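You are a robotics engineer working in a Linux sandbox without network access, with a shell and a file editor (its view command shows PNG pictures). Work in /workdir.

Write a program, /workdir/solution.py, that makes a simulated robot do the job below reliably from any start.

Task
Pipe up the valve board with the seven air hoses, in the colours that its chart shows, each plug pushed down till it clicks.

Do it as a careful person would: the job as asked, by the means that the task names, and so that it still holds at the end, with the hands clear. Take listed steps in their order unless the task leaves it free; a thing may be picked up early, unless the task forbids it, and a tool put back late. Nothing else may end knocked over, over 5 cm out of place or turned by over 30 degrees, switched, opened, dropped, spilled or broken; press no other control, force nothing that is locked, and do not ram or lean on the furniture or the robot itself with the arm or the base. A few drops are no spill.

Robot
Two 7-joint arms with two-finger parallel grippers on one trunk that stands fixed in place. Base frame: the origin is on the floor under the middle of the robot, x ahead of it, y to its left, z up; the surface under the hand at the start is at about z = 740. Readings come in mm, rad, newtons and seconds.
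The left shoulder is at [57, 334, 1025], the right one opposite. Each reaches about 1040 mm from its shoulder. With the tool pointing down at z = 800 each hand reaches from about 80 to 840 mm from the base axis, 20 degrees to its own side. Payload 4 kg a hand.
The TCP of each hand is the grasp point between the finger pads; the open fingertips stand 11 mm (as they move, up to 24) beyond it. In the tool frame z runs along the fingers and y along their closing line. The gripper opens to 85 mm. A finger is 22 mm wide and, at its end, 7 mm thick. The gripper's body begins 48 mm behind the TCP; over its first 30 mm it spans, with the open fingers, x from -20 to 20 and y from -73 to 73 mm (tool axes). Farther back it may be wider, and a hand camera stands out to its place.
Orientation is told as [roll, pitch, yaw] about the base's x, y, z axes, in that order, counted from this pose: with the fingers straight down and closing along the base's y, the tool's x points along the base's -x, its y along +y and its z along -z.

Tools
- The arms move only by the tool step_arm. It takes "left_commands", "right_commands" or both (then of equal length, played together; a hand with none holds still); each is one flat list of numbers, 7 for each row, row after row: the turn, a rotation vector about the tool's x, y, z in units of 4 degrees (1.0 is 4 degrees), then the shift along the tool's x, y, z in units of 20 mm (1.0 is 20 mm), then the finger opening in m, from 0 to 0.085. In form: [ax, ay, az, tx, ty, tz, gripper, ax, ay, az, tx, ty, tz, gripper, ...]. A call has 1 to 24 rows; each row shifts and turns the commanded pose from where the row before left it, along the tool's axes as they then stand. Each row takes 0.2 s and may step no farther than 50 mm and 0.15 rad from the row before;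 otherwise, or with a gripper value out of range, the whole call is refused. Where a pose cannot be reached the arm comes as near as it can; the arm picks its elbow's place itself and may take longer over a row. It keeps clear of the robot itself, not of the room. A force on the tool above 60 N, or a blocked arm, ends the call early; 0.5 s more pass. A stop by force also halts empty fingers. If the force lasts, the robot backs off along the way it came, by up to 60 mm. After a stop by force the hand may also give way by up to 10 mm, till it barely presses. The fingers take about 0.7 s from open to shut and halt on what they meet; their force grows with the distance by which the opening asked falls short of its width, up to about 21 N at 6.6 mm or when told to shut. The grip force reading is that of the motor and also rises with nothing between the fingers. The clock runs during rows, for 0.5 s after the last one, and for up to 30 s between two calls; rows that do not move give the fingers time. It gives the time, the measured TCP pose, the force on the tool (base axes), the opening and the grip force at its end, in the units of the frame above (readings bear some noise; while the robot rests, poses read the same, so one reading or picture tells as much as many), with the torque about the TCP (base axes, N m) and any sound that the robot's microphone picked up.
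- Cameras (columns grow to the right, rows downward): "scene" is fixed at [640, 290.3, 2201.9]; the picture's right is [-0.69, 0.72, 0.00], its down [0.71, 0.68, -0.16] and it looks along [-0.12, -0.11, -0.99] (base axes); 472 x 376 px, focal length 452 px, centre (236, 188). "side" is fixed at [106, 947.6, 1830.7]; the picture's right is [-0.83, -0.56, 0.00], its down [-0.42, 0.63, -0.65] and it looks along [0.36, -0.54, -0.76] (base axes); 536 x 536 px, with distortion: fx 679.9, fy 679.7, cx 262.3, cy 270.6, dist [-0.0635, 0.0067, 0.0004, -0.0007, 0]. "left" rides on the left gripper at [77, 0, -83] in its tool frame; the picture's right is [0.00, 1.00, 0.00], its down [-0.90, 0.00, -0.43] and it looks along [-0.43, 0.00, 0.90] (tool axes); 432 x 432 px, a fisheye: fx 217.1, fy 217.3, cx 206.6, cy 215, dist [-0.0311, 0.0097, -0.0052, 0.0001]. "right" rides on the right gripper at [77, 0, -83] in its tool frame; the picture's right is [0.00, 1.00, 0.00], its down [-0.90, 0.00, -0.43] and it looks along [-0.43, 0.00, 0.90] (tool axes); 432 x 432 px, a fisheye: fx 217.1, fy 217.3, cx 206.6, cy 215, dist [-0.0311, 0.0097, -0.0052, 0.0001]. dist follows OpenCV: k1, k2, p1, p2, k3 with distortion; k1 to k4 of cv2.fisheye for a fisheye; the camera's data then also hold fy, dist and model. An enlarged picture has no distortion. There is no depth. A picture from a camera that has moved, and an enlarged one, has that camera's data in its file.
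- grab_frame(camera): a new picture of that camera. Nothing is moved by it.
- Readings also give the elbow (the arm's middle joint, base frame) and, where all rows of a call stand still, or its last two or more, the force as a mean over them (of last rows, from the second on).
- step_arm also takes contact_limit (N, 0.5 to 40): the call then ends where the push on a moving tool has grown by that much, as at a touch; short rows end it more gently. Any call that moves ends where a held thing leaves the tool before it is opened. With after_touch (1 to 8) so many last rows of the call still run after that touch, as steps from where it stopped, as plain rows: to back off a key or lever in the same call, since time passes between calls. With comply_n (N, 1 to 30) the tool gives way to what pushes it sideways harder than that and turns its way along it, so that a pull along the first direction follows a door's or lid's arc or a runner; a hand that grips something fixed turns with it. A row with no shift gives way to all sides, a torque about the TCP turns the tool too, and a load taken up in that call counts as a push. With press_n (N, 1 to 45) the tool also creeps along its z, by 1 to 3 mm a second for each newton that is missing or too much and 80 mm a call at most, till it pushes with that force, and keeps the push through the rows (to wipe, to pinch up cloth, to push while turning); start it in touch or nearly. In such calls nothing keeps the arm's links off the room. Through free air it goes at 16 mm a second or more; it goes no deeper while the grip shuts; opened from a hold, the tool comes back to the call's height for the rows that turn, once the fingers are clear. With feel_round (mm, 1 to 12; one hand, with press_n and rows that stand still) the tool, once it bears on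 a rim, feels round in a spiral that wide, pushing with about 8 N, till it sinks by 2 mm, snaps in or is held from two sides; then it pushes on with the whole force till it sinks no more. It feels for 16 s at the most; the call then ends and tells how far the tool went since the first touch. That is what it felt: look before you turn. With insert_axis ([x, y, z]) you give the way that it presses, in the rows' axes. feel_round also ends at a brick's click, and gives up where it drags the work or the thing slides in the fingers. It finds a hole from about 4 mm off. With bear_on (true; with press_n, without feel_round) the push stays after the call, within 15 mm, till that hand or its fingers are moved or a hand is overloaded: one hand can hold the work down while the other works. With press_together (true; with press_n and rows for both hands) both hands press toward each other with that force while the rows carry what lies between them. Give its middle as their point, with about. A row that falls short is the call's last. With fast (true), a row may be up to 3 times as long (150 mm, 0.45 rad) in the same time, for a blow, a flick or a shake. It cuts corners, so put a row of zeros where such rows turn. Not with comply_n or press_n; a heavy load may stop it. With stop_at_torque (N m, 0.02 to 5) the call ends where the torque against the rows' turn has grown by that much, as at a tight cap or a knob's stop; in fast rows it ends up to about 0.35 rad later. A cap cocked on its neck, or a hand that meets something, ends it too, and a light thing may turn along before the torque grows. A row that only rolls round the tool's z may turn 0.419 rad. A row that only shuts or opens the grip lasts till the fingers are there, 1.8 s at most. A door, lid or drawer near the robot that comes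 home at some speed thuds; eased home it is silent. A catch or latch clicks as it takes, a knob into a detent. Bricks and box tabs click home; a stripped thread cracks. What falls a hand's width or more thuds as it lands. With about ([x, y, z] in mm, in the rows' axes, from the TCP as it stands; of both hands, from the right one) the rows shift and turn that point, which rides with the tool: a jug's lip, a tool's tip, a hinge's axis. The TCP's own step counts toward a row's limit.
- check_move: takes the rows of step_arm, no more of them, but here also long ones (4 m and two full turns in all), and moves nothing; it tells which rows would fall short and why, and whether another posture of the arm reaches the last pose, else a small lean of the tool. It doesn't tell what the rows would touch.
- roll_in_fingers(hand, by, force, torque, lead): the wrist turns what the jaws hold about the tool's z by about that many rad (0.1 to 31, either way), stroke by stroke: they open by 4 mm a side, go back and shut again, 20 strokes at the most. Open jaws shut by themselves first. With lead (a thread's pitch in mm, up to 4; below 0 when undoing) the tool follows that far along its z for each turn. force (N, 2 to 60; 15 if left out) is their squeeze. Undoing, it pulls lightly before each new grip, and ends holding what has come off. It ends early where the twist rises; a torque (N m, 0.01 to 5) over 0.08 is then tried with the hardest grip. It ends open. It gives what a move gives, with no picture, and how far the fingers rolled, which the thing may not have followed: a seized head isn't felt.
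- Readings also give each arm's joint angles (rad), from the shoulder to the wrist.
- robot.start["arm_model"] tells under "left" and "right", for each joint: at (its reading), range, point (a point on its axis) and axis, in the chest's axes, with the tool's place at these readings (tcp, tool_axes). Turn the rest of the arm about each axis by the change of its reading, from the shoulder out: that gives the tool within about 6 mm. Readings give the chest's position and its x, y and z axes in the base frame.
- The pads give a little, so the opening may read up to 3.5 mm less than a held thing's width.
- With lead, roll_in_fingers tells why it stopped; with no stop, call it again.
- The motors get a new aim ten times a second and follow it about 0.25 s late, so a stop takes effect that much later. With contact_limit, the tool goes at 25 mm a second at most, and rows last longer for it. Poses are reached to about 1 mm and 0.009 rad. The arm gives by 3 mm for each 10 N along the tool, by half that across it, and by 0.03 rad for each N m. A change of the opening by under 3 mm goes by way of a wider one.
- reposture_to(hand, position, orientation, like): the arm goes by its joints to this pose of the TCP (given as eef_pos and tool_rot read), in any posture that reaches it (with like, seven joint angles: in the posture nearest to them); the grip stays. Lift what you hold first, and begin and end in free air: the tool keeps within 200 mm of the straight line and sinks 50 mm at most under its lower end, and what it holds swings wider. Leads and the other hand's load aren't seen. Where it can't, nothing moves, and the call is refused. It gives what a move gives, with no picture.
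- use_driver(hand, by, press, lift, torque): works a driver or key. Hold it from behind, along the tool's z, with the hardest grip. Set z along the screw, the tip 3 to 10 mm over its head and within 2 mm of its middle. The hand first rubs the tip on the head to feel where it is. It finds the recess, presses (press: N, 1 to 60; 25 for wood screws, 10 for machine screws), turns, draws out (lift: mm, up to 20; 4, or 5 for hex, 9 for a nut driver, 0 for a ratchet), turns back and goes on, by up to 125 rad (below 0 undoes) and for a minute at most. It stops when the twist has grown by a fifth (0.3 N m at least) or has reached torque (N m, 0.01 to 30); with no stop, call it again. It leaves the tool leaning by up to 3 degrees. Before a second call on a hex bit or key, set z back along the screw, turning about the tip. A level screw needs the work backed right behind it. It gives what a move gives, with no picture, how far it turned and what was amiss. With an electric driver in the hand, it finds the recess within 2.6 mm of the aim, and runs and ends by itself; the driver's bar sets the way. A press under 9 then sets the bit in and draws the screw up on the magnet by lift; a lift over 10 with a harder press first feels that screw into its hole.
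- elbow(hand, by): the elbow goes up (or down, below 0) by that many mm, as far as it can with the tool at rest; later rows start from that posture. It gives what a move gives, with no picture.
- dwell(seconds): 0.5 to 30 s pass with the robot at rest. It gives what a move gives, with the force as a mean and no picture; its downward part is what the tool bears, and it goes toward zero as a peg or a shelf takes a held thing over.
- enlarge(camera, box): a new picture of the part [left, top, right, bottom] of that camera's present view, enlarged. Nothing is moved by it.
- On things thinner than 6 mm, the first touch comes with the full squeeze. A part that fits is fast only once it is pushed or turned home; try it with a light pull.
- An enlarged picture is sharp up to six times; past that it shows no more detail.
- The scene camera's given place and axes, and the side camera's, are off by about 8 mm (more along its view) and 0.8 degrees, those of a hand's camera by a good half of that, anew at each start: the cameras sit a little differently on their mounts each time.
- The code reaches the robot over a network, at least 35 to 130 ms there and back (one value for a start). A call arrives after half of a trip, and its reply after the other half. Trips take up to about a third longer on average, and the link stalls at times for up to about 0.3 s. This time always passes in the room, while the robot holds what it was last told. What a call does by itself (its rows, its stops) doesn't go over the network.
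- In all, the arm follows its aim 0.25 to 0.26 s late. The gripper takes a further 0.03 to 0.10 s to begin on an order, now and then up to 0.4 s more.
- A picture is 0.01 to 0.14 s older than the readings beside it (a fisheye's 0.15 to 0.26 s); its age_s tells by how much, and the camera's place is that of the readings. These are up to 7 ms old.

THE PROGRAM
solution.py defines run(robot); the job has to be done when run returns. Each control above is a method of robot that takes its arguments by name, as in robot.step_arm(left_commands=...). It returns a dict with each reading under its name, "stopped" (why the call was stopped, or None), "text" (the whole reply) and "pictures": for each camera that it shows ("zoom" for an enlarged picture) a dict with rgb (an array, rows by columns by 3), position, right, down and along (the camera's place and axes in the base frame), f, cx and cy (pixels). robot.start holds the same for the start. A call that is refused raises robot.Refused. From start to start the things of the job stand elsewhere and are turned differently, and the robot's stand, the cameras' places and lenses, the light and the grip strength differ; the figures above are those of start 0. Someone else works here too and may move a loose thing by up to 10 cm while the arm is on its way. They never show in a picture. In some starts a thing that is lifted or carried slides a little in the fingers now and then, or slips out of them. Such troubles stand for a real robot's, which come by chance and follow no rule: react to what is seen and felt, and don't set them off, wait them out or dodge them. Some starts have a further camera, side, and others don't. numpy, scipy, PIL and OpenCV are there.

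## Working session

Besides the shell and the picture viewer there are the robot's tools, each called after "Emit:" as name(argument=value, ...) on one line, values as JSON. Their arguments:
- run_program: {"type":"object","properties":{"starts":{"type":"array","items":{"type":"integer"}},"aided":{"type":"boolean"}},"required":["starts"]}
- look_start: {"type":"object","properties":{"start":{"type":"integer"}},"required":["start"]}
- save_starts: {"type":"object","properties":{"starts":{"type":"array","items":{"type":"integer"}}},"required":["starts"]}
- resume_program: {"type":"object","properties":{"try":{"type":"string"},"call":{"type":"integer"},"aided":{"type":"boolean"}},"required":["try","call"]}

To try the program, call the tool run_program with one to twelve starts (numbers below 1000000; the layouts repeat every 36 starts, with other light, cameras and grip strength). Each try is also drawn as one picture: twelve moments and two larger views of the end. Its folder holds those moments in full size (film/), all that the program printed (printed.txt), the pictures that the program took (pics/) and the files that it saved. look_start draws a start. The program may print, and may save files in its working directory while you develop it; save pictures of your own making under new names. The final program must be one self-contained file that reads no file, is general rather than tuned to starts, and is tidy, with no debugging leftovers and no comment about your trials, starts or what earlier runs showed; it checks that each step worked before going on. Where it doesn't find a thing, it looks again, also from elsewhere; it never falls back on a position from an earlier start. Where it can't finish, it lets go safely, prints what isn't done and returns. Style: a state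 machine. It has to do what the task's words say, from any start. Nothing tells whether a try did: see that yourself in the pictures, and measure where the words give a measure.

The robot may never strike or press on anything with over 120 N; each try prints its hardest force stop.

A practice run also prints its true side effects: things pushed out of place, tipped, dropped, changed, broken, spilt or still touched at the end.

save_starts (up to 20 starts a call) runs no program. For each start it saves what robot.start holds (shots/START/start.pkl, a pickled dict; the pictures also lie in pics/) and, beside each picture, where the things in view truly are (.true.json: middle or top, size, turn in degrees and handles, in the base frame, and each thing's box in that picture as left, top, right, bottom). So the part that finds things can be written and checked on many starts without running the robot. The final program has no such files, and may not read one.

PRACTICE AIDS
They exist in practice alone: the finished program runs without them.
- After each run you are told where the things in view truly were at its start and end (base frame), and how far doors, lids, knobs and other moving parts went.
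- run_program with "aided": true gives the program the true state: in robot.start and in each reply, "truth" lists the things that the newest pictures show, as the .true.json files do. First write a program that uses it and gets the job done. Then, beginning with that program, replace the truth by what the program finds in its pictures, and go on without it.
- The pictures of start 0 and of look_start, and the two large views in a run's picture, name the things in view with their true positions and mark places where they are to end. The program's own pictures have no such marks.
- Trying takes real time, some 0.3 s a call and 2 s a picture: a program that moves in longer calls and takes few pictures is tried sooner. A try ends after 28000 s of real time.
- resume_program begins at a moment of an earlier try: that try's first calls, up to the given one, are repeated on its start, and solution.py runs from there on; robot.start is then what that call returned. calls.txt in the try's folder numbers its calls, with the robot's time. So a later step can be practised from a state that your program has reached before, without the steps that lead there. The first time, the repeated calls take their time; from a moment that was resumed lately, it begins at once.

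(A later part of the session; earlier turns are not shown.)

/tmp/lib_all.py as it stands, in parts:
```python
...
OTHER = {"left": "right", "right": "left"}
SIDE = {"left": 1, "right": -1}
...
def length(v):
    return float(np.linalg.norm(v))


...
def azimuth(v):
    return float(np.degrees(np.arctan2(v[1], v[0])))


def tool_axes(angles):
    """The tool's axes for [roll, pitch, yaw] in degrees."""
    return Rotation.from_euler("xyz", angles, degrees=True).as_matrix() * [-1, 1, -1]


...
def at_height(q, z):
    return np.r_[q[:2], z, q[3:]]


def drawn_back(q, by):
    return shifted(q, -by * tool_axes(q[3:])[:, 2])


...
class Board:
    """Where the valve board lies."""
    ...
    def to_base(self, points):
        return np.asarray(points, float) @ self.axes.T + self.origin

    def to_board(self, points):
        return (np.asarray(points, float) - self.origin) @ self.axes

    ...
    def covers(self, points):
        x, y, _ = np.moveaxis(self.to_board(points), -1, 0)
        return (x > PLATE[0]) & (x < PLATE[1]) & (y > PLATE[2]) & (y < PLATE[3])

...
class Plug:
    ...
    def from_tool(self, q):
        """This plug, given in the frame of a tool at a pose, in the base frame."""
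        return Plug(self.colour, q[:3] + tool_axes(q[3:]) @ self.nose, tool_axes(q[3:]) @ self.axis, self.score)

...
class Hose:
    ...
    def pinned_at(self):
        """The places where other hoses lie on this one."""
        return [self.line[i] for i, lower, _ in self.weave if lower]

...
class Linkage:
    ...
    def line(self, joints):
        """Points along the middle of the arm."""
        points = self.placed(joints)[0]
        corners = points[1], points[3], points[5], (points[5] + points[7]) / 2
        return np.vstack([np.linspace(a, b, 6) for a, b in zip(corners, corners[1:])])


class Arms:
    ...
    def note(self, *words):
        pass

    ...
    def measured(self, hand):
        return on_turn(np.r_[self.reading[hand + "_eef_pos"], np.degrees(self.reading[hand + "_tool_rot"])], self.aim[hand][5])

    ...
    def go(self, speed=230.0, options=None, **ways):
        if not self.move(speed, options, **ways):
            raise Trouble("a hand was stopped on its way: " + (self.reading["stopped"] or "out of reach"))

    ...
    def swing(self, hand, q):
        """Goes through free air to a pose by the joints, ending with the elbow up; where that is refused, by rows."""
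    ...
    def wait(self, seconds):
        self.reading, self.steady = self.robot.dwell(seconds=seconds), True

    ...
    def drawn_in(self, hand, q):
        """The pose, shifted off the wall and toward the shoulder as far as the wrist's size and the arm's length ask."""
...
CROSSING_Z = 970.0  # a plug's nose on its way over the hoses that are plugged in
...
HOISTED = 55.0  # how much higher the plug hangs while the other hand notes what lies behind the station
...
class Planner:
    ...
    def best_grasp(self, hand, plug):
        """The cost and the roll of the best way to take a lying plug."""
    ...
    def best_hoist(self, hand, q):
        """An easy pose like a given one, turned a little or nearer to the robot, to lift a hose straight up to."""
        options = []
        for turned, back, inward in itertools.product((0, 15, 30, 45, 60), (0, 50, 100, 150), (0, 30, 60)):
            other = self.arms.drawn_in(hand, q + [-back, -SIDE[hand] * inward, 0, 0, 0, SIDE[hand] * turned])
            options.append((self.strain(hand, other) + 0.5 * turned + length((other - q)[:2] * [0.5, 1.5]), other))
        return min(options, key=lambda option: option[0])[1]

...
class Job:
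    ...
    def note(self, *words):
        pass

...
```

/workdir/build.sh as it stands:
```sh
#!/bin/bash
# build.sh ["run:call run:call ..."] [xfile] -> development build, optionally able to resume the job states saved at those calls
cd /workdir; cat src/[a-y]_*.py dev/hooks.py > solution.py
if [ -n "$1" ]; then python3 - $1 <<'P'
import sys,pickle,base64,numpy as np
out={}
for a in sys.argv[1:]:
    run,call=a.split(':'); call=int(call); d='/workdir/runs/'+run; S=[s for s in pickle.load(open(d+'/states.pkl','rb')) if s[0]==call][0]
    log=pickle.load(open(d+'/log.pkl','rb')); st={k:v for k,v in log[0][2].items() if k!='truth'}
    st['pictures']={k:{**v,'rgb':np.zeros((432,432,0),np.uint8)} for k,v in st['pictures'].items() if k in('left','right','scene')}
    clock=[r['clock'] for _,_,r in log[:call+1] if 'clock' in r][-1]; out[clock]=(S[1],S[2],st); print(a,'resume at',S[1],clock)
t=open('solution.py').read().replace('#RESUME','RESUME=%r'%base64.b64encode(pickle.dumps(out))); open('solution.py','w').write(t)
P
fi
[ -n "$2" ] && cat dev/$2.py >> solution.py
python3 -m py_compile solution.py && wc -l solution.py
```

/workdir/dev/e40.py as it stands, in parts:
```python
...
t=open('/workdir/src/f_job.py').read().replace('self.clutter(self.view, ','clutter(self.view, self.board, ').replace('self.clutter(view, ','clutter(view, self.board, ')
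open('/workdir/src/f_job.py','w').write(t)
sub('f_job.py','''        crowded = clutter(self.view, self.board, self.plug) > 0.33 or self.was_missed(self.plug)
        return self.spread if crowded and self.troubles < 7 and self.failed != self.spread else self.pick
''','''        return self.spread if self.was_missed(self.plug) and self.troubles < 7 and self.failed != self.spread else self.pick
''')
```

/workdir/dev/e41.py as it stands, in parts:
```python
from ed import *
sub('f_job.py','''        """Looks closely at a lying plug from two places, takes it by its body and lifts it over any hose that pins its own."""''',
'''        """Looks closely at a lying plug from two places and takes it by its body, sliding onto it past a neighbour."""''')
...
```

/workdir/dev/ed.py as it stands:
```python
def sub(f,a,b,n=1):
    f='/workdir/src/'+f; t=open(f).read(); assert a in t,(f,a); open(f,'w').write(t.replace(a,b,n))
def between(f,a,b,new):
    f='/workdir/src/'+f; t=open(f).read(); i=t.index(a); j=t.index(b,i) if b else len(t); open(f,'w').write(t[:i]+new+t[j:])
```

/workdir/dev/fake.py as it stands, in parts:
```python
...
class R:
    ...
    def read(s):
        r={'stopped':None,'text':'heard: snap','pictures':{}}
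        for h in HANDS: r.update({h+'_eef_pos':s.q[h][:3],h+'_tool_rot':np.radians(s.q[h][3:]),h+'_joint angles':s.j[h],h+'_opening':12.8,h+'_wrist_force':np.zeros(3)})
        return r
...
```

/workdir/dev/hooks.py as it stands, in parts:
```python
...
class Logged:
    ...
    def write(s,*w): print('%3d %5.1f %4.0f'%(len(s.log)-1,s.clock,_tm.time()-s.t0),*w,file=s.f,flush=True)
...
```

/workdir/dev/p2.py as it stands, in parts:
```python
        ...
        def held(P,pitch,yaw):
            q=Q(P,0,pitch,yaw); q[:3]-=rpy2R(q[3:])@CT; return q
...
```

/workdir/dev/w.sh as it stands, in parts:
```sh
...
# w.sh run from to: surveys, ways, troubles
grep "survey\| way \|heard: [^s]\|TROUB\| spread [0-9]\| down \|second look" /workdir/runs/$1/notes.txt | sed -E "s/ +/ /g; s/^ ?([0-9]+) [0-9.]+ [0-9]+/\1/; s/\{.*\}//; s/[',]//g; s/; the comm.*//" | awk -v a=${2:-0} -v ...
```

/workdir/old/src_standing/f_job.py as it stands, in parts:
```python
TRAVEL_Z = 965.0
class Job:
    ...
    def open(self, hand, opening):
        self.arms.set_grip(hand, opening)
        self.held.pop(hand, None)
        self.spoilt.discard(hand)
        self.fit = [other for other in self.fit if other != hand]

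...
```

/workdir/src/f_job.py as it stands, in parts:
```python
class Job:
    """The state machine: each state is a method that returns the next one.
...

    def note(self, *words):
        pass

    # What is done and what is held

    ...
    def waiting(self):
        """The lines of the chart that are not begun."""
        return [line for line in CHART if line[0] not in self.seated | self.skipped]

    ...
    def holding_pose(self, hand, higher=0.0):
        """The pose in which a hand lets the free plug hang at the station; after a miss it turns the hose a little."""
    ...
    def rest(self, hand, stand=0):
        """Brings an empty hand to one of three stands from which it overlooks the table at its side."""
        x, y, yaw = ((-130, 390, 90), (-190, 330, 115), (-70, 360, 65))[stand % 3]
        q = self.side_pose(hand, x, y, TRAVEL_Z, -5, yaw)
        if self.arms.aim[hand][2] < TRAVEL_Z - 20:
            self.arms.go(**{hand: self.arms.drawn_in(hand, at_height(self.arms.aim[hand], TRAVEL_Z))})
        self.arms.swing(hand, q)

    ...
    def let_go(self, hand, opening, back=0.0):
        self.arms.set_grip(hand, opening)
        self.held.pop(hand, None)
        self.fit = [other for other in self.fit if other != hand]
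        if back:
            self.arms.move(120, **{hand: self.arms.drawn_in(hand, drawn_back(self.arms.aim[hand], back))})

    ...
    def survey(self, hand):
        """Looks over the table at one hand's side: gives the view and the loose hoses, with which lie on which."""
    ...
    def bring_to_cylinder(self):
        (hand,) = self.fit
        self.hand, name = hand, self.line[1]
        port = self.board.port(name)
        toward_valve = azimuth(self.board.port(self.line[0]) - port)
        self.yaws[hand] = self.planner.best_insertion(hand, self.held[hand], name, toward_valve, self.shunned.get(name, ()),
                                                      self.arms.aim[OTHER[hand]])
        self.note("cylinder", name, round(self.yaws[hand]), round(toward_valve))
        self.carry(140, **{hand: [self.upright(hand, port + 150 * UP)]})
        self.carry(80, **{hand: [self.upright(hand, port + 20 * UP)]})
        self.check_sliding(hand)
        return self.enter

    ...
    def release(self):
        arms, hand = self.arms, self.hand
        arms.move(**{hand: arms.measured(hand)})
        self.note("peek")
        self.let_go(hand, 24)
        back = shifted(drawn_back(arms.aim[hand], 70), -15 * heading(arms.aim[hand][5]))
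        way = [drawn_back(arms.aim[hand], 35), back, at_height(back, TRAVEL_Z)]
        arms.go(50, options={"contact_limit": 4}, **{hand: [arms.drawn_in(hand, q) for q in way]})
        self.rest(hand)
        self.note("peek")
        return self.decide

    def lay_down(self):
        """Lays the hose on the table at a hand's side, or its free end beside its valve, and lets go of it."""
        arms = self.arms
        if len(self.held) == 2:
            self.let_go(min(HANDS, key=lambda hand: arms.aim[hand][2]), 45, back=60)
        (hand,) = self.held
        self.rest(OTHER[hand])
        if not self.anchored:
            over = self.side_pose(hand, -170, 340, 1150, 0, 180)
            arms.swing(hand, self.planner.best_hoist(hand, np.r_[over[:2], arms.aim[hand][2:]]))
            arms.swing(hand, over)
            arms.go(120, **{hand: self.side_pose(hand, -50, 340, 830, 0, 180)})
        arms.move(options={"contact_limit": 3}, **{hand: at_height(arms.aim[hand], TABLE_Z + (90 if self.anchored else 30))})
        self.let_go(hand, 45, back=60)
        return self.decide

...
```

View /workdir/v/m.png

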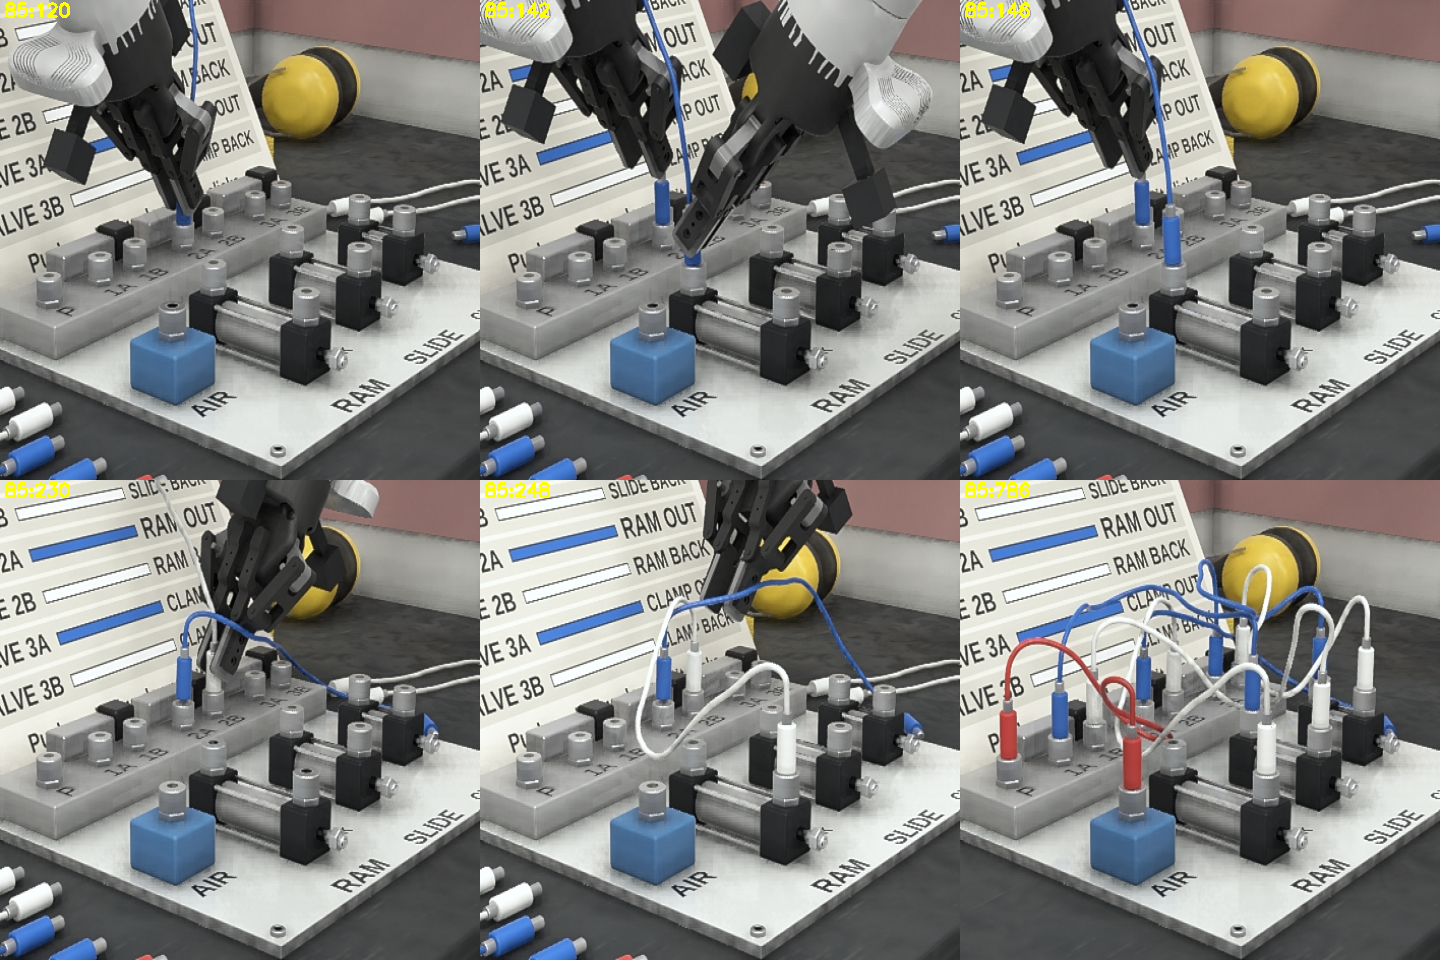

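```bash
cd /workdir && cat > dev/rl.py <<'E'
from lib import *
import re
np.set_printoptions(precision=1)
S=[]
for d in sorted(glob.glob('/workdir/runs/03[238]*')):
    L=open(d+'/notes.txt').read().split('\n'); log=pickle.load(open(d+'/log.pkl','rb'))
    for i,l in enumerate(L):
        if 'state release' in l:
            n=int(l.split()[0]); M=[x for x in log[n:n+6] if x[0]=='step_arm'][:4]; h=[k for k in M[1][1] if 'commands' in k][0].split('_')[0]
            Q=[np.r_[x[2][h+'_eef_pos'],np.degrees(x[2][h+'_tool_rot'])] for x in M]; A=tool_axes(Q[1][3:]); F=[np.array(x[2][h+'_wrist_force'])@A for x in M]
            stop=bool(M[3][2]['stopped']); S.append((stop,*((Q[2]-Q[1])[:3]@A),*F[1],*F[2]))
            if stop: print(d[-7:],n,h[0],'spring',(Q[2]-Q[1])[:3]@A,(Q[2]-Q[1])[3:],'stop',(Q[3]-Q[2])[:3]@A,'F',*F[1:],M[2][2][h+'_opening'],M[3][2][h+'_opening'])
            if stop and d.endswith('85') and n<130: print(M[3][2]['text'][:330]); print(np.reshape(M[3][1][h+'_commands'],(-1,7))[:4]*[1,1,1,20,20,20,1000])
S=np.array(S); ok=S[S[:,0]==0]; print(len(S),len(ok)); print(np.percentile(ok[:,1:],[1,10,50,90,99],axis=0))
E
./py dev/rl.py
```

```text
_start1 858 r spring [-0.1 -0.3 -0.2] [0.  0.  0.1] stop [ 4.4  5.7 -2.1] F [ -0.9 -12.7  -8.9] [0.4 0.5 0.5] [ 0.7 -0.9 -0.2] 23.8 23.9
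start28 735 r spring [-0.1 -0.1 -0. ] [0. 0. 0.] stop [ 7.1  7.2 -7.1] F [ -5.4 -10.   -5.2] [-0.2  0.4 -0.1] [ 0.3 -2.5 -1.2] 24.4 24.9
start41 228 r spring [0.1 0.  0.2] [0. 0. 0.] stop [-4.2  6.2 -0.2] F [  3.8  -6.2 -10. ] [-0.3  0.3 -0.6] [ 0.3 -1.6 -1.9] 24.3 24.7
start53 466 r spring [-0.2 -0.  -0.1] [ 0.   0.  -0.1] stop [ 3.1  5.5 -3.2] F [ -3.5 -10.1  -3.9] [-0.2  0.2 -0.7] [ 0.  -1.3 -0.2] 23.7 23.9
start40 757 l spring [-0.   0.1  0.1] [ 0.   0.1 -0.1] stop [-0.3  5.4 -0.6] F [ -1.  -12.4  -3. ] [-0.3 -0.2  0.2] [ 0.7 -2.5 -0.6] 24.3 24.6
start42 788 r spring [0.1 0.  0.2] [ 0.1  0.  -0.1] stop [-1.3  5.7 -1.5] F [ 1.6 -5.3 -8.4] [0.3 0.1 0.3] [-0.1 -1.2 -0.1] 24.6 24.6
start79 257 l spring [0.1 0.  0.1] [ 0.1  0.  -0.1] stop [-0.3  5.5 -1.5] F [-3.3 -7.7 -6.7] [ 0.6  0.6 -0.6] [ 0.7 -2.4  0.3] 23.7 24.3
start85 118 l spring [0.1 0.1 0.1] [-0.1  0.  -0.1] stop [ 1.2 -5.2 -1.6] F [-4.1 10.8 -0.9] [-0.2  0.4  0. ] [0.1 0.2 0.1] 23.5 23.5
clock: 195.3
left_eef_pos: [647.0, 73.5, 821.5]
left_tool_rot: [0.022, -0.586, -1.585]
left_wrist_force: [0.2, 0.0, -0.1]
left_wrist_torque: [-0.05, -0.05, 0.02]
left_opening: 23.5
left_gripper_force: 0.6
left_joint angles: [0.112, 0.944, -0.063, 1.29, -0.682, 0.922, -1.283]
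left_elbow: [397.5, 298.5, 1270.4]
right_eef_pos: [528
[[ 0.   0.   0.  -0.   0.  -4.9 24. ]
 [ 0.   0.   0.   0.  -0.  -9.8 24. ]
 [ 0.   0.   0.  -0.   0.  -9.8 24. ]
 [ 0.   0.   0.  -0.  -0.  -9.8 24. ]]
start85 228 r spring [ 0.  -0.1  0.1] [0.1 0.  0. ] stop [-1.4  5.7  1.3] F [ 1.9 -6.5 -7.6] [ 0.9 -0.6 -1. ] [-0.8 -1.1 -1.4] 23.7 23.7
444 435
[[-1.7 -1.6 -1.7 -8.1 -8.1 -9.9 -1.2 -1.1 -1.2]
 [-0.9 -0.6 -0.9 -3.3 -2.7 -4.  -0.7 -0.6 -0.6]
 [-0.1  0.  -0.  -0.2 -0.1  0.2 -0.  -0.  -0. ]
 [ 0.7  0.7  0.6  2.2  2.1  4.2  0.6  0.6  0.6]
 [ 1.7  1.5  1.6  4.   6.8  6.5  1.1  1.2  1.1]]
```

```bash
cd /workdir && cat > dev/e42.py <<'E'
from ed import *
sub('f_job.py','''        way = [drawn_back(arms.aim[hand], 35), back, at_height(back, TRAVEL_Z)]
        arms.go(50, options={"contact_limit": 4}, **{hand: [arms.drawn_in(hand, q) for q in way]})
''','''        arms.go(50, **{hand: arms.drawn_in(hand, drawn_back(arms.aim[hand], 30))})
        arms.go(50, options={"contact_limit": 4}, **{hand: [arms.drawn_in(hand, q) for q in (back, at_height(back, TRAVEL_Z))]})
''')
sub('f_job.py','''        toward_valve = azimuth(''','''        self.rest(OTHER[hand])
        toward_valve = azimuth(''')
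E
./py dev/e42.py; cat > dev/x9.py <<'E'

# practice only: let go of each picked hose at some height of its lift, and log where it lands
_lp=Job.lifting_place; _rg=np.random.default_rng()
def lifting_place(self):
    self.variant=int(_rg.integers(2)); self.origin=self.board.to_board(self.arms.aim[self.hand][:3])
    if self.variant==0 or self.hose.pinned_at(): self.variant=0; return _lp(self)
    return self.board.to_base([np.clip(self.origin[0],-150,-70),SIDE[self.hand]*360,CROSSING_Z])
Job.lifting_place=lifting_place
def hang(self):
    arms,(holder,)=self.arms,self.held
    hoisted=arms.drawn_in(holder,self.holding_pose(holder,HOISTED)); top=self.planner.best_hoist(holder,np.r_[arms.aim[holder][:2],hoisted[2:]])
    share=_rg.choice([0,.25,.5,.75,1.0]); q=arms.aim[holder]+share*(top-arms.aim[holder])
    if share: arms.swing(holder,arms.drawn_in(holder,q))
    p=self.held[holder].from_tool(arms.measured(holder))
    before=self.robot.grab_frame(camera='scene').get('truth')
    self.let_go(holder,30); arms.wait(1.5); self.rest(holder)
    after=self.robot.grab_frame(camera='scene').get('truth')
    view,hoses=self.survey(holder)
    found=[(pl.colour,pl.middle,self.planner.best_grasp(holder,pl)[0]) for h in hoses for pl in h.plugs]
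    self.drops=getattr(self,'drops',[])+[dict(variant=self.variant,share=share,colour=p.colour,at=p.middle,origin=self.origin,before=before,after=after,found=found,board=(*self.board.origin[:2],self.board.yaw),call=len(self.robot.log)-1,hand=holder)]
    _pk.dump(self.drops,open('drops.pkl','wb'))
    self.skipped.add(self.line[0]); self.troubles=0; self.missed=[]
    if len(self.drops)>=14: raise SystemExit
    if not self.waiting(): self.skipped.clear()
    return self.decide
Job.hang=hang
_rc=Job.recover
def recover(self):
    if self.troubles>3 and self.line:
        self.skipped.add(self.line[0]); self.troubles=0; self.n_=getattr(self,'n_',0)+1
        if self.n_>3: raise SystemExit
        if not self.waiting(): self.skipped.clear()
    return _rc(self)
Job.recover=recover
import builtins; print=lambda *a,**k: builtins.print(*a,**k) if k else None
E
./build.sh "" x9; python3 - <<'E'
import pickle
log=pickle.load(open('/workdir/runs/032_start0/log.pkl','rb'))
T=[r['truth'] for a,k,r in log if a=='enlarge' and k['camera']=='scene' and 'truth' in r][0]
print(len(T),[t for t in T if 'hose' in t['name']][:2]); print([len(r['truth']) for a,k,r in log[:1]])
E
```

```text
1831 solution.py
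16 [{'name': 'red air hose', 'centre': [450.0, 495.0, 743.0], 'corners': [[416.0, 410.0, 746.0], [456.0, 403.0, 746.0], [478.0, 564.0, 742.0], [447.0, 568.0, 742.0]], 'top_z': 746.0}, {'name': 'red hose plug', 'centre': [413.0, 388.0, 746.0], 'size': [13.0, 13.0, 47.0], 'yaw': 170.0, 'tilt': 90, 'foot_top_z': [740.0, 753.0]}]
[16]
```

Emit:
run_program(starts=[3,4,6,8,9,10,11,12,16,19], aided=true)

```text
start 3: the program ran to its end; ended at 441 s after 392 calls; force stops 0; side effects: none; picture: runs/039_start3/film.png
truly, at the start (base frame, mm): red air hose middle [393.0, 251.0, 743.0]; red hose plug middle [413.0, 140.0, 746.0], turned -161.0 degrees; red hose plug middle [450.0, 153.0, 746.0], turned 20.0 degrees; blue air hose middle [539.0, 287.0, 743.0]; blue hose plug middle [501.0, 180.0, 746.0], turned 170.0 degrees; blue hose plug middle [540.0, 173.0, 746.0], turned -9.0 degrees; blue air hose middle [569.0, -469.0, 743.0]; blue hose plug middle [527.0, -363.0, 746.0], turned -169.0 degrees; blue hose plug middle [566.0, -355.0, 746.0], turned 12.0 degrees; blue air hose middle [672.0, 273.0, 743.0]; blue hose plug middle [675.0, 159.0, 746.0], turned -168.0 degrees; blue hose plug middle [714.0, 168.0, 746.0], turned -169.0 degrees; white air hose middle [470.0, -433.0, 743.0]; white hose plug middle [403.0, -340.0, 746.0], turned -155.0 degrees; white hose plug middle [439.0, -323.0, 746.0], turned -155.0 degrees; white air hose middle [611.0, 318.0, 743.0]
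truly, at the end (base frame, mm): red air hose middle [361.0, 279.0, 748.0]; red hose plug middle [469.0, 259.0, 748.0], turned 86.0 degrees; red hose plug middle [440.0, 182.0, 747.0], turned 52.0 degrees; blue air hose middle [352.0, 218.0, 742.0]; blue hose plug middle [475.0, 198.0, 747.0], turned 88.0 degrees; blue hose plug middle [444.0, 284.0, 747.0], turned -74.0 degrees; blue air hose middle [603.0, -447.0, 745.0]; blue hose plug middle [618.0, -336.0, 747.0], turned -55.0 degrees; blue hose plug middle [568.0, -336.0, 749.0], turned -60.0 degrees; blue air hose middle [673.0, 273.0, 743.0]; blue hose plug middle [675.0, 159.0, 747.0], turned -171.0 degrees; blue hose plug middle [714.0, 168.0, 747.0], turned 13.0 degrees; white air hose middle [421.0, -435.0, 743.0]; white hose plug middle [547.0, -454.0, 747.0], turned -108.0 degrees; white hose plug middle [499.0, -495.0, 747.0], turned -75.0 degrees; white air hose middle [742.0, 264.0, 745.0]

start 4: the program ran to its end; ended at 519 s after 524 calls; force stops 0; side effects: none; picture: runs/039_start4/film.png
truly, at the start (base frame, mm): red air hose middle [400.0, 327.0, 743.0]; red hose plug middle [339.0, 232.0, 746.0], turned 157.0 degrees; red hose plug middle [376.0, 216.0, 746.0], turned -22.0 degrees; blue air hose middle [482.0, 368.0, 743.0]; blue hose plug middle [454.0, 258.0, 746.0], turned 176.0 degrees; blue hose plug middle [494.0, 255.0, 746.0], turned -3.0 degrees; blue air hose middle [523.0, -380.0, 743.0]; blue hose plug middle [483.0, -273.0, 746.0], turned -170.0 degrees; blue hose plug middle [522.0, -266.0, 746.0], turned 11.0 degrees; blue air hose middle [615.0, 307.0, 745.0]; blue hose plug middle [663.0, 205.0, 746.0], turned -148.0 degrees; blue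 hose plug middle [695.0, 226.0, 746.0], turned -144.0 degrees; white air hose middle [357.0, -416.0, 743.0]; white hose plug middle [354.0, -302.0, 746.0], turned 171.0 degrees; white hose plug middle [393.0, -308.0, 746.0], turned 171.0 degrees; white air hose middle [548.0, 314.0, 744.0]
truly, at the end (base frame, mm): red air hose middle [480.0, 298.0, 753.0]; red hose plug middle [423.0, 210.0, 748.0], turned -4.0 degrees; red hose plug middle [393.0, 219.0, 747.0], turned -36.0 degrees; blue air hose middle [476.0, 349.0, 743.0]; blue hose plug middle [463.0, 235.0, 747.0], turned 178.0 degrees; blue hose plug middle [430.0, 256.0, 747.0], turned -106.0 degrees; blue air hose middle [478.0, -309.0, 744.0]; blue hose plug middle [457.0, -422.0, 756.0], turned 162.0 degrees; blue hose plug middle [436.0, -406.0, 752.0], turned -132.0 degrees; blue air hose middle [550.0, 442.0, 743.0]; blue hose plug middle [597.0, 371.0, 749.0], turned -76.0 degrees; blue hose plug middle [600.0, 325.0, 750.0], turned -75.0 degrees; white air hose middle [356.0, -413.0, 743.0]; white hose plug middle [354.0, -302.0, 747.0], turned 172.0 degrees; white hose plug middle [383.0, -302.0, 747.0], turned -2.0 degrees; white air hose middle [645.0, 359.0, 748.0]

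start 6: the program ran to its end; ended at 494 s after 485 calls; force stops 0; side effects: none; picture: runs/039_start6/film.png
truly, at the start (base frame, mm): red air hose middle [496.0, 464.0, 743.0]; red hose plug middle [470.0, 354.0, 746.0], turned 176.0 degrees; red hose plug middle [510.0, 351.0, 746.0], turned -3.0 degrees; blue air hose middle [577.0, 407.0, 743.0]; blue hose plug middle [555.0, 296.0, 746.0], turned 179.0 degrees; blue hose plug middle [595.0, 295.0, 746.0], turned 0.0 degrees; blue air hose middle [651.0, -333.0, 743.0]; blue hose plug middle [601.0, -230.0, 746.0], turned -164.0 degrees; blue hose plug middle [639.0, -219.0, 746.0], turned 16.0 degrees; blue air hose middle [793.0, 424.0, 743.0]; blue hose plug middle [744.0, 322.0, 746.0], turned 162.0 degrees; blue hose plug middle [783.0, 310.0, 746.0], turned -17.0 degrees; white air hose middle [464.0, -316.0, 743.0]; white hose plug middle [458.0, -203.0, 746.0], turned 172.0 degrees; white hose plug middle [498.0, -208.0, 746.0], turned 172.0 degrees; white air hose middle [637.0, 462.0, 743.0]
truly, at the end (base frame, mm): red air hose middle [508.0, 428.0, 745.0]; red hose plug middle [593.0, 487.0, 751.0], turned -18.0 degrees; red hose plug middle [579.0, 525.0, 750.0], turned -96.0 degrees; blue air hose middle [561.0, 464.0, 743.0]; blue hose plug middle [522.0, 350.0, 746.0], turned 168.0 degrees; blue hose plug middle [541.0, 364.0, 746.0], turned -27.0 degrees; blue air hose middle [559.0, -407.0, 743.0]; blue hose plug middle [591.0, -295.0, 747.0], turned 164.0 degrees; blue hose plug middle [646.0, -330.0, 747.0], turned -40.0 degrees; blue air hose middle [527.0, 565.0, 744.0]; blue hose plug middle [631.0, 551.0, 747.0], turned -99.0 degrees; blue hose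 plug middle [636.0, 530.0, 747.0], turned -74.0 degrees; white air hose middle [462.0, -202.0, 744.0]; white hose plug middle [510.0, -289.0, 748.0], turned 80.0 degrees; white hose plug middle [539.0, -286.0, 747.0], turned 55.0 degrees; white air hose middle [703.0, 513.0, 746.0]

start 8: the program ran to its end; ended at 585 s after 701 calls; force stops 0; side effects: none; picture: runs/039_start8/film.png
truly, at the start (base frame, mm): red air hose middle [388.0, 331.0, 743.0]; red hose plug middle [351.0, 224.0, 746.0], turned 170.0 degrees; red hose plug middle [390.0, 218.0, 746.0], turned -8.0 degrees; blue air hose middle [469.0, 324.0, 743.0]; blue hose plug middle [454.0, 211.0, 746.0], turned -178.0 degrees; blue hose plug middle [494.0, 213.0, 746.0], turned 3.0 degrees; blue air hose middle [527.0, -388.0, 743.0]; blue hose plug middle [497.0, -278.0, 746.0], turned -175.0 degrees; blue hose plug middle [537.0, -275.0, 746.0], turned 5.0 degrees; blue air hose middle [637.0, 332.0, 743.0]; blue hose plug middle [608.0, 222.0, 746.0], turned 175.0 degrees; blue hose plug middle [648.0, 219.0, 746.0], turned -4.0 degrees; white air hose middle [388.0, -398.0, 743.0]; white hose plug middle [364.0, -286.0, 746.0], turned -178.0 degrees; white hose plug middle [404.0, -285.0, 746.0], turned -178.0 degrees; white air hose middle [568.0, 305.0, 743.0]
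truly, at the end (base frame, mm): red air hose middle [555.0, 325.0, 748.0]; red hose plug middle [443.0, 355.0, 749.0], turned 153.0 degrees; red hose plug middle [449.0, 270.0, 747.0], turned -176.0 degrees; blue air hose middle [335.0, 357.0, 743.0]; blue hose plug middle [436.0, 293.0, 747.0], turned -103.0 degrees; blue hose plug middle [451.0, 395.0, 746.0], turned 95.0 degrees; blue air hose middle [529.0, -387.0, 743.0]; blue hose plug middle [521.0, -276.0, 746.0], turned 174.0 degrees; blue hose plug middle [536.0, -275.0, 746.0], turned 5.0 degrees; blue air hose middle [563.0, 441.0, 750.0]; blue hose plug middle [482.0, 352.0, 748.0], turned 14.0 degrees; blue hose plug middle [479.0, 389.0, 748.0], turned 50.0 degrees; white air hose middle [505.0, -241.0, 752.0]; white hose plug middle [425.0, -319.0, 747.0], turned 149.0 degrees; white hose plug middle [441.0, -331.0, 747.0], turned -61.0 degrees; white air hose middle [415.0, 386.0, 744.0]

start 9: the program ran to its end; ended at 525 s after 480 calls; force stops 0; side effects: none; picture: runs/039_start9/film.png
truly, at the start (base frame, mm): red air hose middle [487.0, 497.0, 744.0]; red hose plug middle [463.0, 385.0, 746.0], turned 178.0 degrees; red hose plug middle [505.0, 385.0, 746.0], turned -176.0 degrees; blue air hose middle [408.0, 410.0, 743.0]; blue hose plug middle [413.0, 297.0, 746.0], turned -168.0 degrees; blue hose plug middle [452.0, 306.0, 746.0], turned 13.0 degrees; blue air hose middle [525.0, -311.0, 743.0]; blue hose plug middle [482.0, -206.0, 746.0], turned -168.0 degrees; blue hose plug middle [521.0, -197.0, 746.0], turned 125.0 degrees; blue air hose middle [604.0, 448.0, 743.0]; blue hose plug middle [635.0, 338.0, 746.0], turned -155.0 degrees; blue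 hose plug middle [671.0, 356.0, 746.0], turned 26.0 degrees; white air hose middle [366.0, -278.0, 743.0]; white hose plug middle [368.0, -164.0, 746.0], turned 168.0 degrees; white hose plug middle [408.0, -172.0, 746.0], turned 168.0 degrees; white air hose middle [527.0, 426.0, 743.0]
truly, at the end (base frame, mm): red air hose middle [390.0, 467.0, 748.0]; red hose plug middle [500.0, 431.0, 747.0], turned -92.0 degrees; red hose plug middle [499.0, 472.0, 749.0], turned -23.0 degrees; blue air hose middle [409.0, 410.0, 743.0]; blue hose plug middle [413.0, 297.0, 747.0], turned -168.0 degrees; blue hose plug middle [453.0, 306.0, 747.0], turned -163.0 degrees; blue air hose middle [726.0, -189.0, 748.0]; blue hose plug middle [600.0, -208.0, 747.0], turned 90.0 degrees; blue hose plug middle [677.0, -217.0, 751.0], turned -43.0 degrees; blue air hose middle [397.0, 574.0, 744.0]; blue hose plug middle [396.0, 474.0, 753.0], turned -30.0 degrees; blue hose plug middle [459.0, 480.0, 747.0], turned 37.0 degrees; white air hose middle [676.0, -279.0, 744.0]; white hose plug middle [552.0, -225.0, 747.0], turned -125.0 degrees; white hose plug middle [697.0, -151.0, 750.0], turned -114.0 degrees; white air hose middle [691.0, 703.0, 744.0]

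start 10: the program ran to its end; ended at 480 s after 341 calls; force stops 0; side effects: none; picture: runs/039_start10/film.png
truly, at the start (base frame, mm): red air hose middle [392.0, 351.0, 743.0]; red hose plug middle [392.0, 238.0, 746.0], turned -170.0 degrees; red hose plug middle [432.0, 245.0, 746.0], turned 11.0 degrees; blue air hose middle [499.0, 311.0, 743.0]; blue hose plug middle [484.0, 199.0, 746.0], turned -178.0 degrees; blue hose plug middle [524.0, 201.0, 746.0], turned 3.0 degrees; blue air hose middle [591.0, -430.0, 743.0]; blue hose plug middle [542.0, -328.0, 746.0], turned -165.0 degrees; blue hose plug middle [580.0, -317.0, 746.0], turned 16.0 degrees; blue air hose middle [744.0, 331.0, 743.0]; blue hose plug middle [727.0, 218.0, 746.0], turned -179.0 degrees; blue hose plug middle [767.0, 219.0, 746.0], turned 2.0 degrees; white air hose middle [402.0, -396.0, 743.0]; white hose plug middle [371.0, -287.0, 746.0], turned -175.0 degrees; white hose plug middle [411.0, -283.0, 746.0], turned -175.0 degrees; white air hose middle [627.0, 345.0, 743.0]
truly, at the end (base frame, mm): red air hose middle [502.0, 305.0, 746.0]; red hose plug middle [576.0, 379.0, 747.0], turned 153.0 degrees; red hose plug middle [555.0, 411.0, 747.0], turned 148.0 degrees; blue air hose middle [485.0, 245.0, 744.0]; blue hose plug middle [394.0, 321.0, 747.0], turned 30.0 degrees; blue hose plug middle [470.0, 364.0, 747.0], turned 109.0 degrees; blue air hose middle [620.0, -462.0, 746.0]; blue hose plug middle [543.0, -376.0, 747.0], turned 51.0 degrees; blue hose plug middle [506.0, -435.0, 747.0], turned -112.0 degrees; blue air hose middle [744.0, 331.0, 743.0]; blue hose plug middle [727.0, 218.0, 746.0], turned -179.0 degrees; blue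 hose plug middle [767.0, 219.0, 746.0], turned 2.0 degrees; white air hose middle [370.0, -398.0, 743.0]; white hose plug middle [505.0, -403.0, 747.0], turned -106.0 degrees; white hose plug middle [399.0, -526.0, 747.0], turned -148.0 degrees; white air hose middle [683.0, 297.0, 745.0]

start 11: the program ran to its end; ended at 545 s after 587 calls; force stops 0; side effects: none; picture: runs/039_start11/film.png
truly, at the start (base frame, mm): red air hose middle [418.0, 432.0, 743.0]; red hose plug middle [418.0, 318.0, 746.0], turned -170.0 degrees; red hose plug middle [457.0, 326.0, 746.0], turned 11.0 degrees; blue air hose middle [533.0, 410.0, 743.0]; blue hose plug middle [528.0, 297.0, 746.0], turned -173.0 degrees; blue hose plug middle [568.0, 302.0, 746.0], turned 8.0 degrees; blue air hose middle [592.0, -289.0, 743.0]; blue hose plug middle [601.0, -176.0, 746.0], turned 165.0 degrees; blue hose plug middle [639.0, -186.0, 746.0], turned -14.0 degrees; blue air hose middle [751.0, 411.0, 743.0]; blue hose plug middle [704.0, 307.0, 746.0], turned 165.0 degrees; blue hose plug middle [743.0, 297.0, 746.0], turned -14.0 degrees; white air hose middle [487.0, -328.0, 743.0]; white hose plug middle [495.0, -214.0, 746.0], turned 166.0 degrees; white hose plug middle [534.0, -224.0, 746.0], turned 166.0 degrees; white air hose middle [681.0, 417.0, 743.0]
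truly, at the end (base frame, mm): red air hose middle [390.0, 334.0, 740.0]; red hose plug middle [493.0, 405.0, 750.0], turned 47.0 degrees; red hose plug middle [489.0, 340.0, 750.0], turned 102.0 degrees; blue air hose middle [500.0, 316.0, 743.0]; blue hose plug middle [611.0, 326.0, 747.0], turned -67.0 degrees; blue hose plug middle [605.0, 353.0, 747.0], turned 93.0 degrees; blue air hose middle [679.0, -287.0, 744.0]; blue hose plug middle [620.0, -169.0, 749.0], turned -129.0 degrees; blue hose plug middle [552.0, -296.0, 749.0], turned -71.0 degrees; blue air hose middle [505.0, 496.0, 745.0]; blue hose plug middle [614.0, 467.0, 750.0], turned 31.0 degrees; blue hose plug middle [610.0, 488.0, 749.0], turned 36.0 degrees; white air hose middle [520.0, -252.0, 746.0]; white hose plug middle [624.0, -330.0, 747.0], turned 64.0 degrees; white hose plug middle [596.0, -284.0, 747.0], turned -104.0 degrees; white air hose middle [647.0, 505.0, 743.0]

start 12: the program ran to its end; ended at 562 s after 530 calls; force stops 0; side effects: ah blue3 a on the floor; ah blue3 b on the floor; picture: runs/039_start12/film.png
truly, at the start (base frame, mm): red air hose middle [390.0, 260.0, 743.0]; red hose plug middle [385.0, 147.0, 746.0], turned -173.0 degrees; red hose plug middle [425.0, 152.0, 746.0], turned 8.0 degrees; blue air hose middle [525.0, 266.0, 743.0]; blue hose plug middle [478.0, 162.0, 746.0], turned 165.0 degrees; blue hose plug middle [517.0, 153.0, 746.0], turned -14.0 degrees; blue air hose middle [513.0, -442.0, 743.0]; blue hose plug middle [546.0, -331.0, 746.0], turned 153.0 degrees; blue hose plug middle [579.0, -353.0, 746.0], turned 159.0 degrees; blue air hose middle [690.0, 277.0, 743.0]; blue hose plug middle [656.0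, 169.0, 746.0], turned 173.0 degrees; blue hose plug middle [696.0, 164.0, 746.0], turned -7.0 degrees; white air hose middle [441.0, -481.0, 743.0]; white hose plug middle [460.0, -369.0, 746.0], turned 159.0 degrees; white hose plug middle [498.0, -383.0, 746.0], turned 159.0 degrees; white air hose middle [618.0, 274.0, 743.0]
truly, at the end (base frame, mm): red air hose middle [630.0, 364.0, 745.0]; red hose plug middle [542.0, 317.0, 751.0], turned 92.0 degrees; red hose plug middle [556.0, 265.0, 750.0], turned -160.0 degrees; blue air hose middle [433.0, 369.0, 746.0]; blue hose plug middle [516.0, 306.0, 746.0], turned -106.0 degrees; blue hose plug middle [504.0, 283.0, 748.0], turned -111.0 degrees; blue air hose middle [280.0, -407.0, 3.0]; blue hose plug middle [348.0, -499.0, 7.0], turned 21.0 degrees; blue hose plug middle [315.0, -511.0, 8.0], turned -105.0 degrees; blue air hose middle [589.0, 292.0, 746.0]; blue hose plug middle [677.0, 351.0, 747.0], turned -47.0 degrees; blue hose plug middle [698.0, 305.0, 747.0], turned -91.0 degrees; white air hose middle [404.0, -451.0, 751.0]; white hose plug middle [518.0, -401.0, 748.0], turned 99.0 degrees; white hose plug middle [430.0, -332.0, 747.0], turned 150.0 degrees; white air hose middle [661.0, 315.0, 743.0]

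start 16: the program ran to its end; ended at 475 s after 473 calls; force stops 0; side effects: none; picture: runs/039_start16/film.png
truly, at the start (base frame, mm): red air hose middle [379.0, 306.0, 743.0]; red hose plug middle [413.0, 198.0, 746.0], turned -153.0 degrees; red hose plug middle [449.0, 217.0, 746.0], turned 28.0 degrees; blue air hose middle [505.0, 287.0, 743.0]; blue hose plug middle [493.0, 174.0, 746.0], turned -177.0 degrees; blue hose plug middle [533.0, 176.0, 746.0], turned 4.0 degrees; blue air hose middle [592.0, -456.0, 743.0]; blue hose plug middle [552.0, -349.0, 746.0], turned -170.0 degrees; blue hose plug middle [591.0, -342.0, 746.0], turned 11.0 degrees; blue air hose middle [670.0, 314.0, 743.0]; blue hose plug middle [661.0, 201.0, 746.0], turned -175.0 degrees; blue hose plug middle [701.0, 205.0, 746.0], turned 6.0 degrees; white air hose middle [429.0, -476.0, 743.0]; white hose plug middle [434.0, -362.0, 746.0], turned 167.0 degrees; white hose plug middle [473.0, -371.0, 746.0], turned 167.0 degrees; white air hose middle [592.0, 303.0, 743.0]
truly, at the end (base frame, mm): red air hose middle [538.0, 253.0, 744.0]; red hose plug middle [616.0, 332.0, 746.0], turned -61.0 degrees; red hose plug middle [644.0, 300.0, 749.0], turned 32.0 degrees; blue air hose middle [713.0, 371.0, 746.0]; blue hose plug middle [659.0, 265.0, 750.0], turned -121.0 degrees; blue hose plug middle [597.0, 336.0, 746.0], turned -62.0 degrees; blue air hose middle [607.0, -586.0, 751.0]; blue hose plug middle [604.0, -474.0, 748.0], turned 50.0 degrees; blue hose plug middle [622.0, -482.0, 747.0], turned -17.0 degrees; blue air hose middle [668.0, 321.0, 743.0]; blue hose plug middle [656.0, 201.0, 747.0], turned 177.0 degrees; blue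 hose plug middle [697.0, 219.0, 747.0], turned 2.0 degrees; white air hose middle [565.0, -578.0, 750.0]; white hose plug middle [554.0, -463.0, 748.0], turned -33.0 degrees; white hose plug middle [578.0, -470.0, 748.0], turned -27.0 degrees; white air hose middle [695.0, 417.0, 744.0]

start 19: the program ran to its end; ended at 472 s after 535 calls; force stops 0; side effects: none; picture: runs/039_start19/film.png
truly, at the start (base frame, mm): red air hose middle [374.0, 399.0, 743.0]; red hose plug middle [342.0, 290.0, 746.0], turned 173.0 degrees; red hose plug middle [382.0, 286.0, 746.0], turned -6.0 degrees; blue air hose middle [446.0, 363.0, 743.0]; blue hose plug middle [437.0, 249.0, 746.0], turned -175.0 degrees; blue hose plug middle [477.0, 253.0, 746.0], turned 6.0 degrees; blue air hose middle [521.0, -370.0, 744.0]; blue hose plug middle [499.0, -255.0, 746.0], turned 4.0 degrees; blue hose plug middle [537.0, -261.0, 746.0], turned 2.0 degrees; blue air hose middle [625.0, 369.0, 743.0]; blue hose plug middle [663.0, 262.0, 746.0], turned -151.0 degrees; blue hose plug middle [698.0, 282.0, 746.0], turned 30.0 degrees; white air hose middle [317.0, -331.0, 743.0]; white hose plug middle [359.0, -226.0, 746.0], turned -32.0 degrees; white hose plug middle [393.0, -247.0, 746.0], turned -32.0 degrees; white air hose middle [538.0, 375.0, 743.0]
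truly, at the end (base frame, mm): red air hose middle [472.0, 439.0, 753.0]; red hose plug middle [393.0, 354.0, 747.0], turned 144.0 degrees; red hose plug middle [424.0, 342.0, 748.0], turned -126.0 degrees; blue air hose middle [579.0, 538.0, 746.0]; blue hose plug middle [501.0, 478.0, 747.0], turned 164.0 degrees; blue hose plug middle [510.0, 439.0, 749.0], turned -95.0 degrees; blue air hose middle [511.0, -362.0, 744.0]; blue hose plug middle [519.0, -253.0, 747.0], turned -11.0 degrees; blue hose plug middle [457.0, -266.0, 747.0], turned 31.0 degrees; blue air hose middle [528.0, 537.0, 743.0]; blue hose plug middle [575.0, 441.0, 747.0], turned 35.0 degrees; blue hose plug middle [560.0, 429.0, 748.0], turned -81.0 degrees; white air hose middle [529.0, -431.0, 752.0]; white hose plug middle [453.0, -350.0, 747.0], turned 27.0 degrees; white hose plug middle [476.0, -333.0, 748.0], turned -7.0 degrees; white air hose middle [461.0, 481.0, 747.0]
```

```bash
cd /workdir; cat > dev/dr.py <<'E'
from lib import *
import collections
R=collections.defaultdict(list); tot=0
for d in sorted(glob.glob('/workdir/runs/039*')):
    D=pickle.load(open(d+'/drops.pkl','rb')); tot+=len(D)
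    for k,x in enumerate(D):
        b=Board(*x['board']); bef,aft=x['before'],x['after']
        if not bef or not aft: continue
        idx=[i for i,t in enumerate(bef) if 'plug' in t['name'] and length(np.subtract(t['centre'],x['at']))<25]
        if not idx: continue
        i=idx[0]; h=max(j for j in range(i) if 'air hose' in bef[j]['name'])
        if [t['name'] for t in aft]!=[t['name'] for t in bef] : print(d[-7:],k,'list changed',x['variant'],x['share'],b.to_board(x['at']).round()); continue
        P=[b.to_board(t['centre']) for t in aft[h+1:h+3] if 'plug' in t['name']]; C=b.to_board(aft[h]['corners'])
        onboard=sum(bool(b.covers(b.to_base(p))) for p in P); over=max(-320-C[:,0].min(),np.abs(C[:,1]).max()-600)
        got=sum(any(c<np.inf and length(m[:2]-b.to_base(p)[:2])<20 for col,m,c in x['found']) for p in P)
        R[x['variant']].append((onboard,over,got,len(P)))
        if onboard or over>20 or got==0: print(d[-7:],k,'v',x['variant'],x['share'],b.to_board(x['at']).round(),'plugs',*np.round(P),'onboard',onboard,'overhang %.0f'%over,'found',got,'call',x['call'])
print(tot,{v:len(r) for v,r in R.items()})
E
./py dev/dr.py; grep -h TROUBLE runs/039*/notes.txt | sed -E 's/^.*TROUBLE //; s/row [0-9]+//; s/; the comm.*//' | cut -c1-120 | sort | uniq -c | sort -rn; grep -c "state pick" runs/039*/notes.txt | tr '\n' ' '; grep -c "state spread" runs/039*/notes.txt | cut -d: -f2 | tr '\n' ' '; grep -h " slid " runs/039*/notes.txt | wc -l
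```

```text
start10 6 v 0 0.25 [-261.  275. 1062.] plugs [-243.  288.  747.] [-216.  291.  747.] onboard 0 overhang 36 found 2 call 182
start10 13 v 1 0.75 [-137. -352. 1288.] plugs [-149. -363.  747.] [-255. -486.  747.] onboard 0 overhang 29 found 2 call 341
start11 13 v 0 0.75 [-135.  366. 1287.] plugs [-211.  345.  750.] [-215.  280.  750.] onboard 0 overhang 63 found 2 call 586
start12 12 v 0 0.0 [-130. -342.  953.] plugs [-337. -367.  483.] [-190. -363.  750.] onboard 0 overhang 44 found 1 call 503
_start3 5 v 0 0.75 [-240.  218. 1288.] plugs [-247.  258.  747.] [-253.  272.  746.] onboard 0 overhang 108 found 2 call 168
_start3 10 v 0 1.0 [-185.  262. 1401.] plugs [-179.  285.  747.] [-206.  364.  747.] onboard 0 overhang 52 found 2 call 302
_start3 13 v 1 0.0 [-148.  360.  951.] plugs [-185.  349.  748.] [-214.  272.  747.] onboard 0 overhang 40 found 2 call 391
_start4 9 v 0 0.0 [-136. -260.  949.] plugs [-160. -304.  747.] [-151. -260.  747.] onboard 0 overhang 21 found 2 call 348
_start8 8 v 1 0.75 [-142. -351. 1288.] plugs [-159. -358.  747.] [-160. -330.  747.] onboard 0 overhang 22 found 2 call 367
140 {1: 37, 0: 69}
      2 a finger has come down on something
      1 the right hand has no plug in its fingers
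      1 the plug is not where it lay
runs/039_start10/notes.txt:14 runs/039_start11/notes.txt:15 runs/039_start12/notes.txt:15 runs/039_start16/notes.txt:14 runs/039_start19/notes.txt:15 runs/039_start3/notes.txt:14 runs/039_start4/notes.txt:14 runs/039_start6/notes.txt:14 runs/039_start8/notes.txt:15 runs/039_start9/notes.txt:14 0 0 0 0 0 0 0 0 0 0 26
```

```bash
cd /workdir && grep -h " board " runs/03[2389]*/notes.txt | awk '{print $NF}' | sort -n | sed -n '1p;2p;$p' | tr '\n' ' '; grep -h " calibration " runs/03[2389]*/notes.txt | awk '{print $NF}' | sort -n | sed -n '1p;$p' | tr '\n' ' '; echo; cat > dev/unused.py <<'E'
import ast,sys,re
t=open(sys.argv[1]).read(); T=ast.parse(t); names=set()
for n in ast.walk(T):
    if isinstance(n,(ast.FunctionDef,ast.ClassDef)): names.add(n.name)
    if isinstance(n,ast.Name) and isinstance(n.ctx,ast.Store): names.add(n.id)
    if isinstance(n,ast.Attribute) and isinstance(n.ctx,ast.Store): names.add(n.attr)
used={n.id for n in ast.walk(T) if isinstance(n,ast.Name) and isinstance(n.ctx,ast.Load)}|{n.attr for n in ast.walk(T) if isinstance(n,ast.Attribute) and isinstance(n.ctx,ast.Load)}
print('unused',sorted(names-used))
for f in ast.walk(T):
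    if isinstance(f,ast.FunctionDef):
        st={n.id for n in ast.walk(f) if isinstance(n,ast.Name) and isinstance(n.ctx,ast.Store)}|{a.arg for a in f.args.args}
        ld={n.id for n in ast.walk(f) if isinstance(n,ast.Name) and isinstance(n.ctx,ast.Load)}
        if st-ld-{'_','self'}: print(f.name,st-ld-{'_'})
print('long lines',[i+1 for i,l in enumerate(t.split('\n')) if len(l)>130])
E
cat > final.sh <<'E'
#!/bin/bash
# final.sh [target]: the program without development notes
cd /workdir; python3 - ${1:-solution.py} <<'P'
import glob,re,sys
t=''.join(open(f).read() for f in sorted(glob.glob('src/[a-y]_*.py')))
t=t.replace('    def note(self, *words):\n        pass\n\n','')
t=re.sub(r'^ *self\.note\(.*\n','',t,flags=re.M)
open(sys.argv[1],'w').write(t)
P
python3 -m py_compile ${1:-solution.py} && python3 dev/unused.py ${1:-solution.py}; wc -l ${1:-solution.py}
E
chmod +x final.sh; ./final.sh /tmp/final.py
```

```text
0.83 0.83 1.11 0.43 0.91 
unused ['_', '__init__']
locate_board {'match'}
calibrate {'error'}
long lines [861, 1297, 1399, 1420, 1563, 1566, 1567]
1695 /tmp/final.py
```

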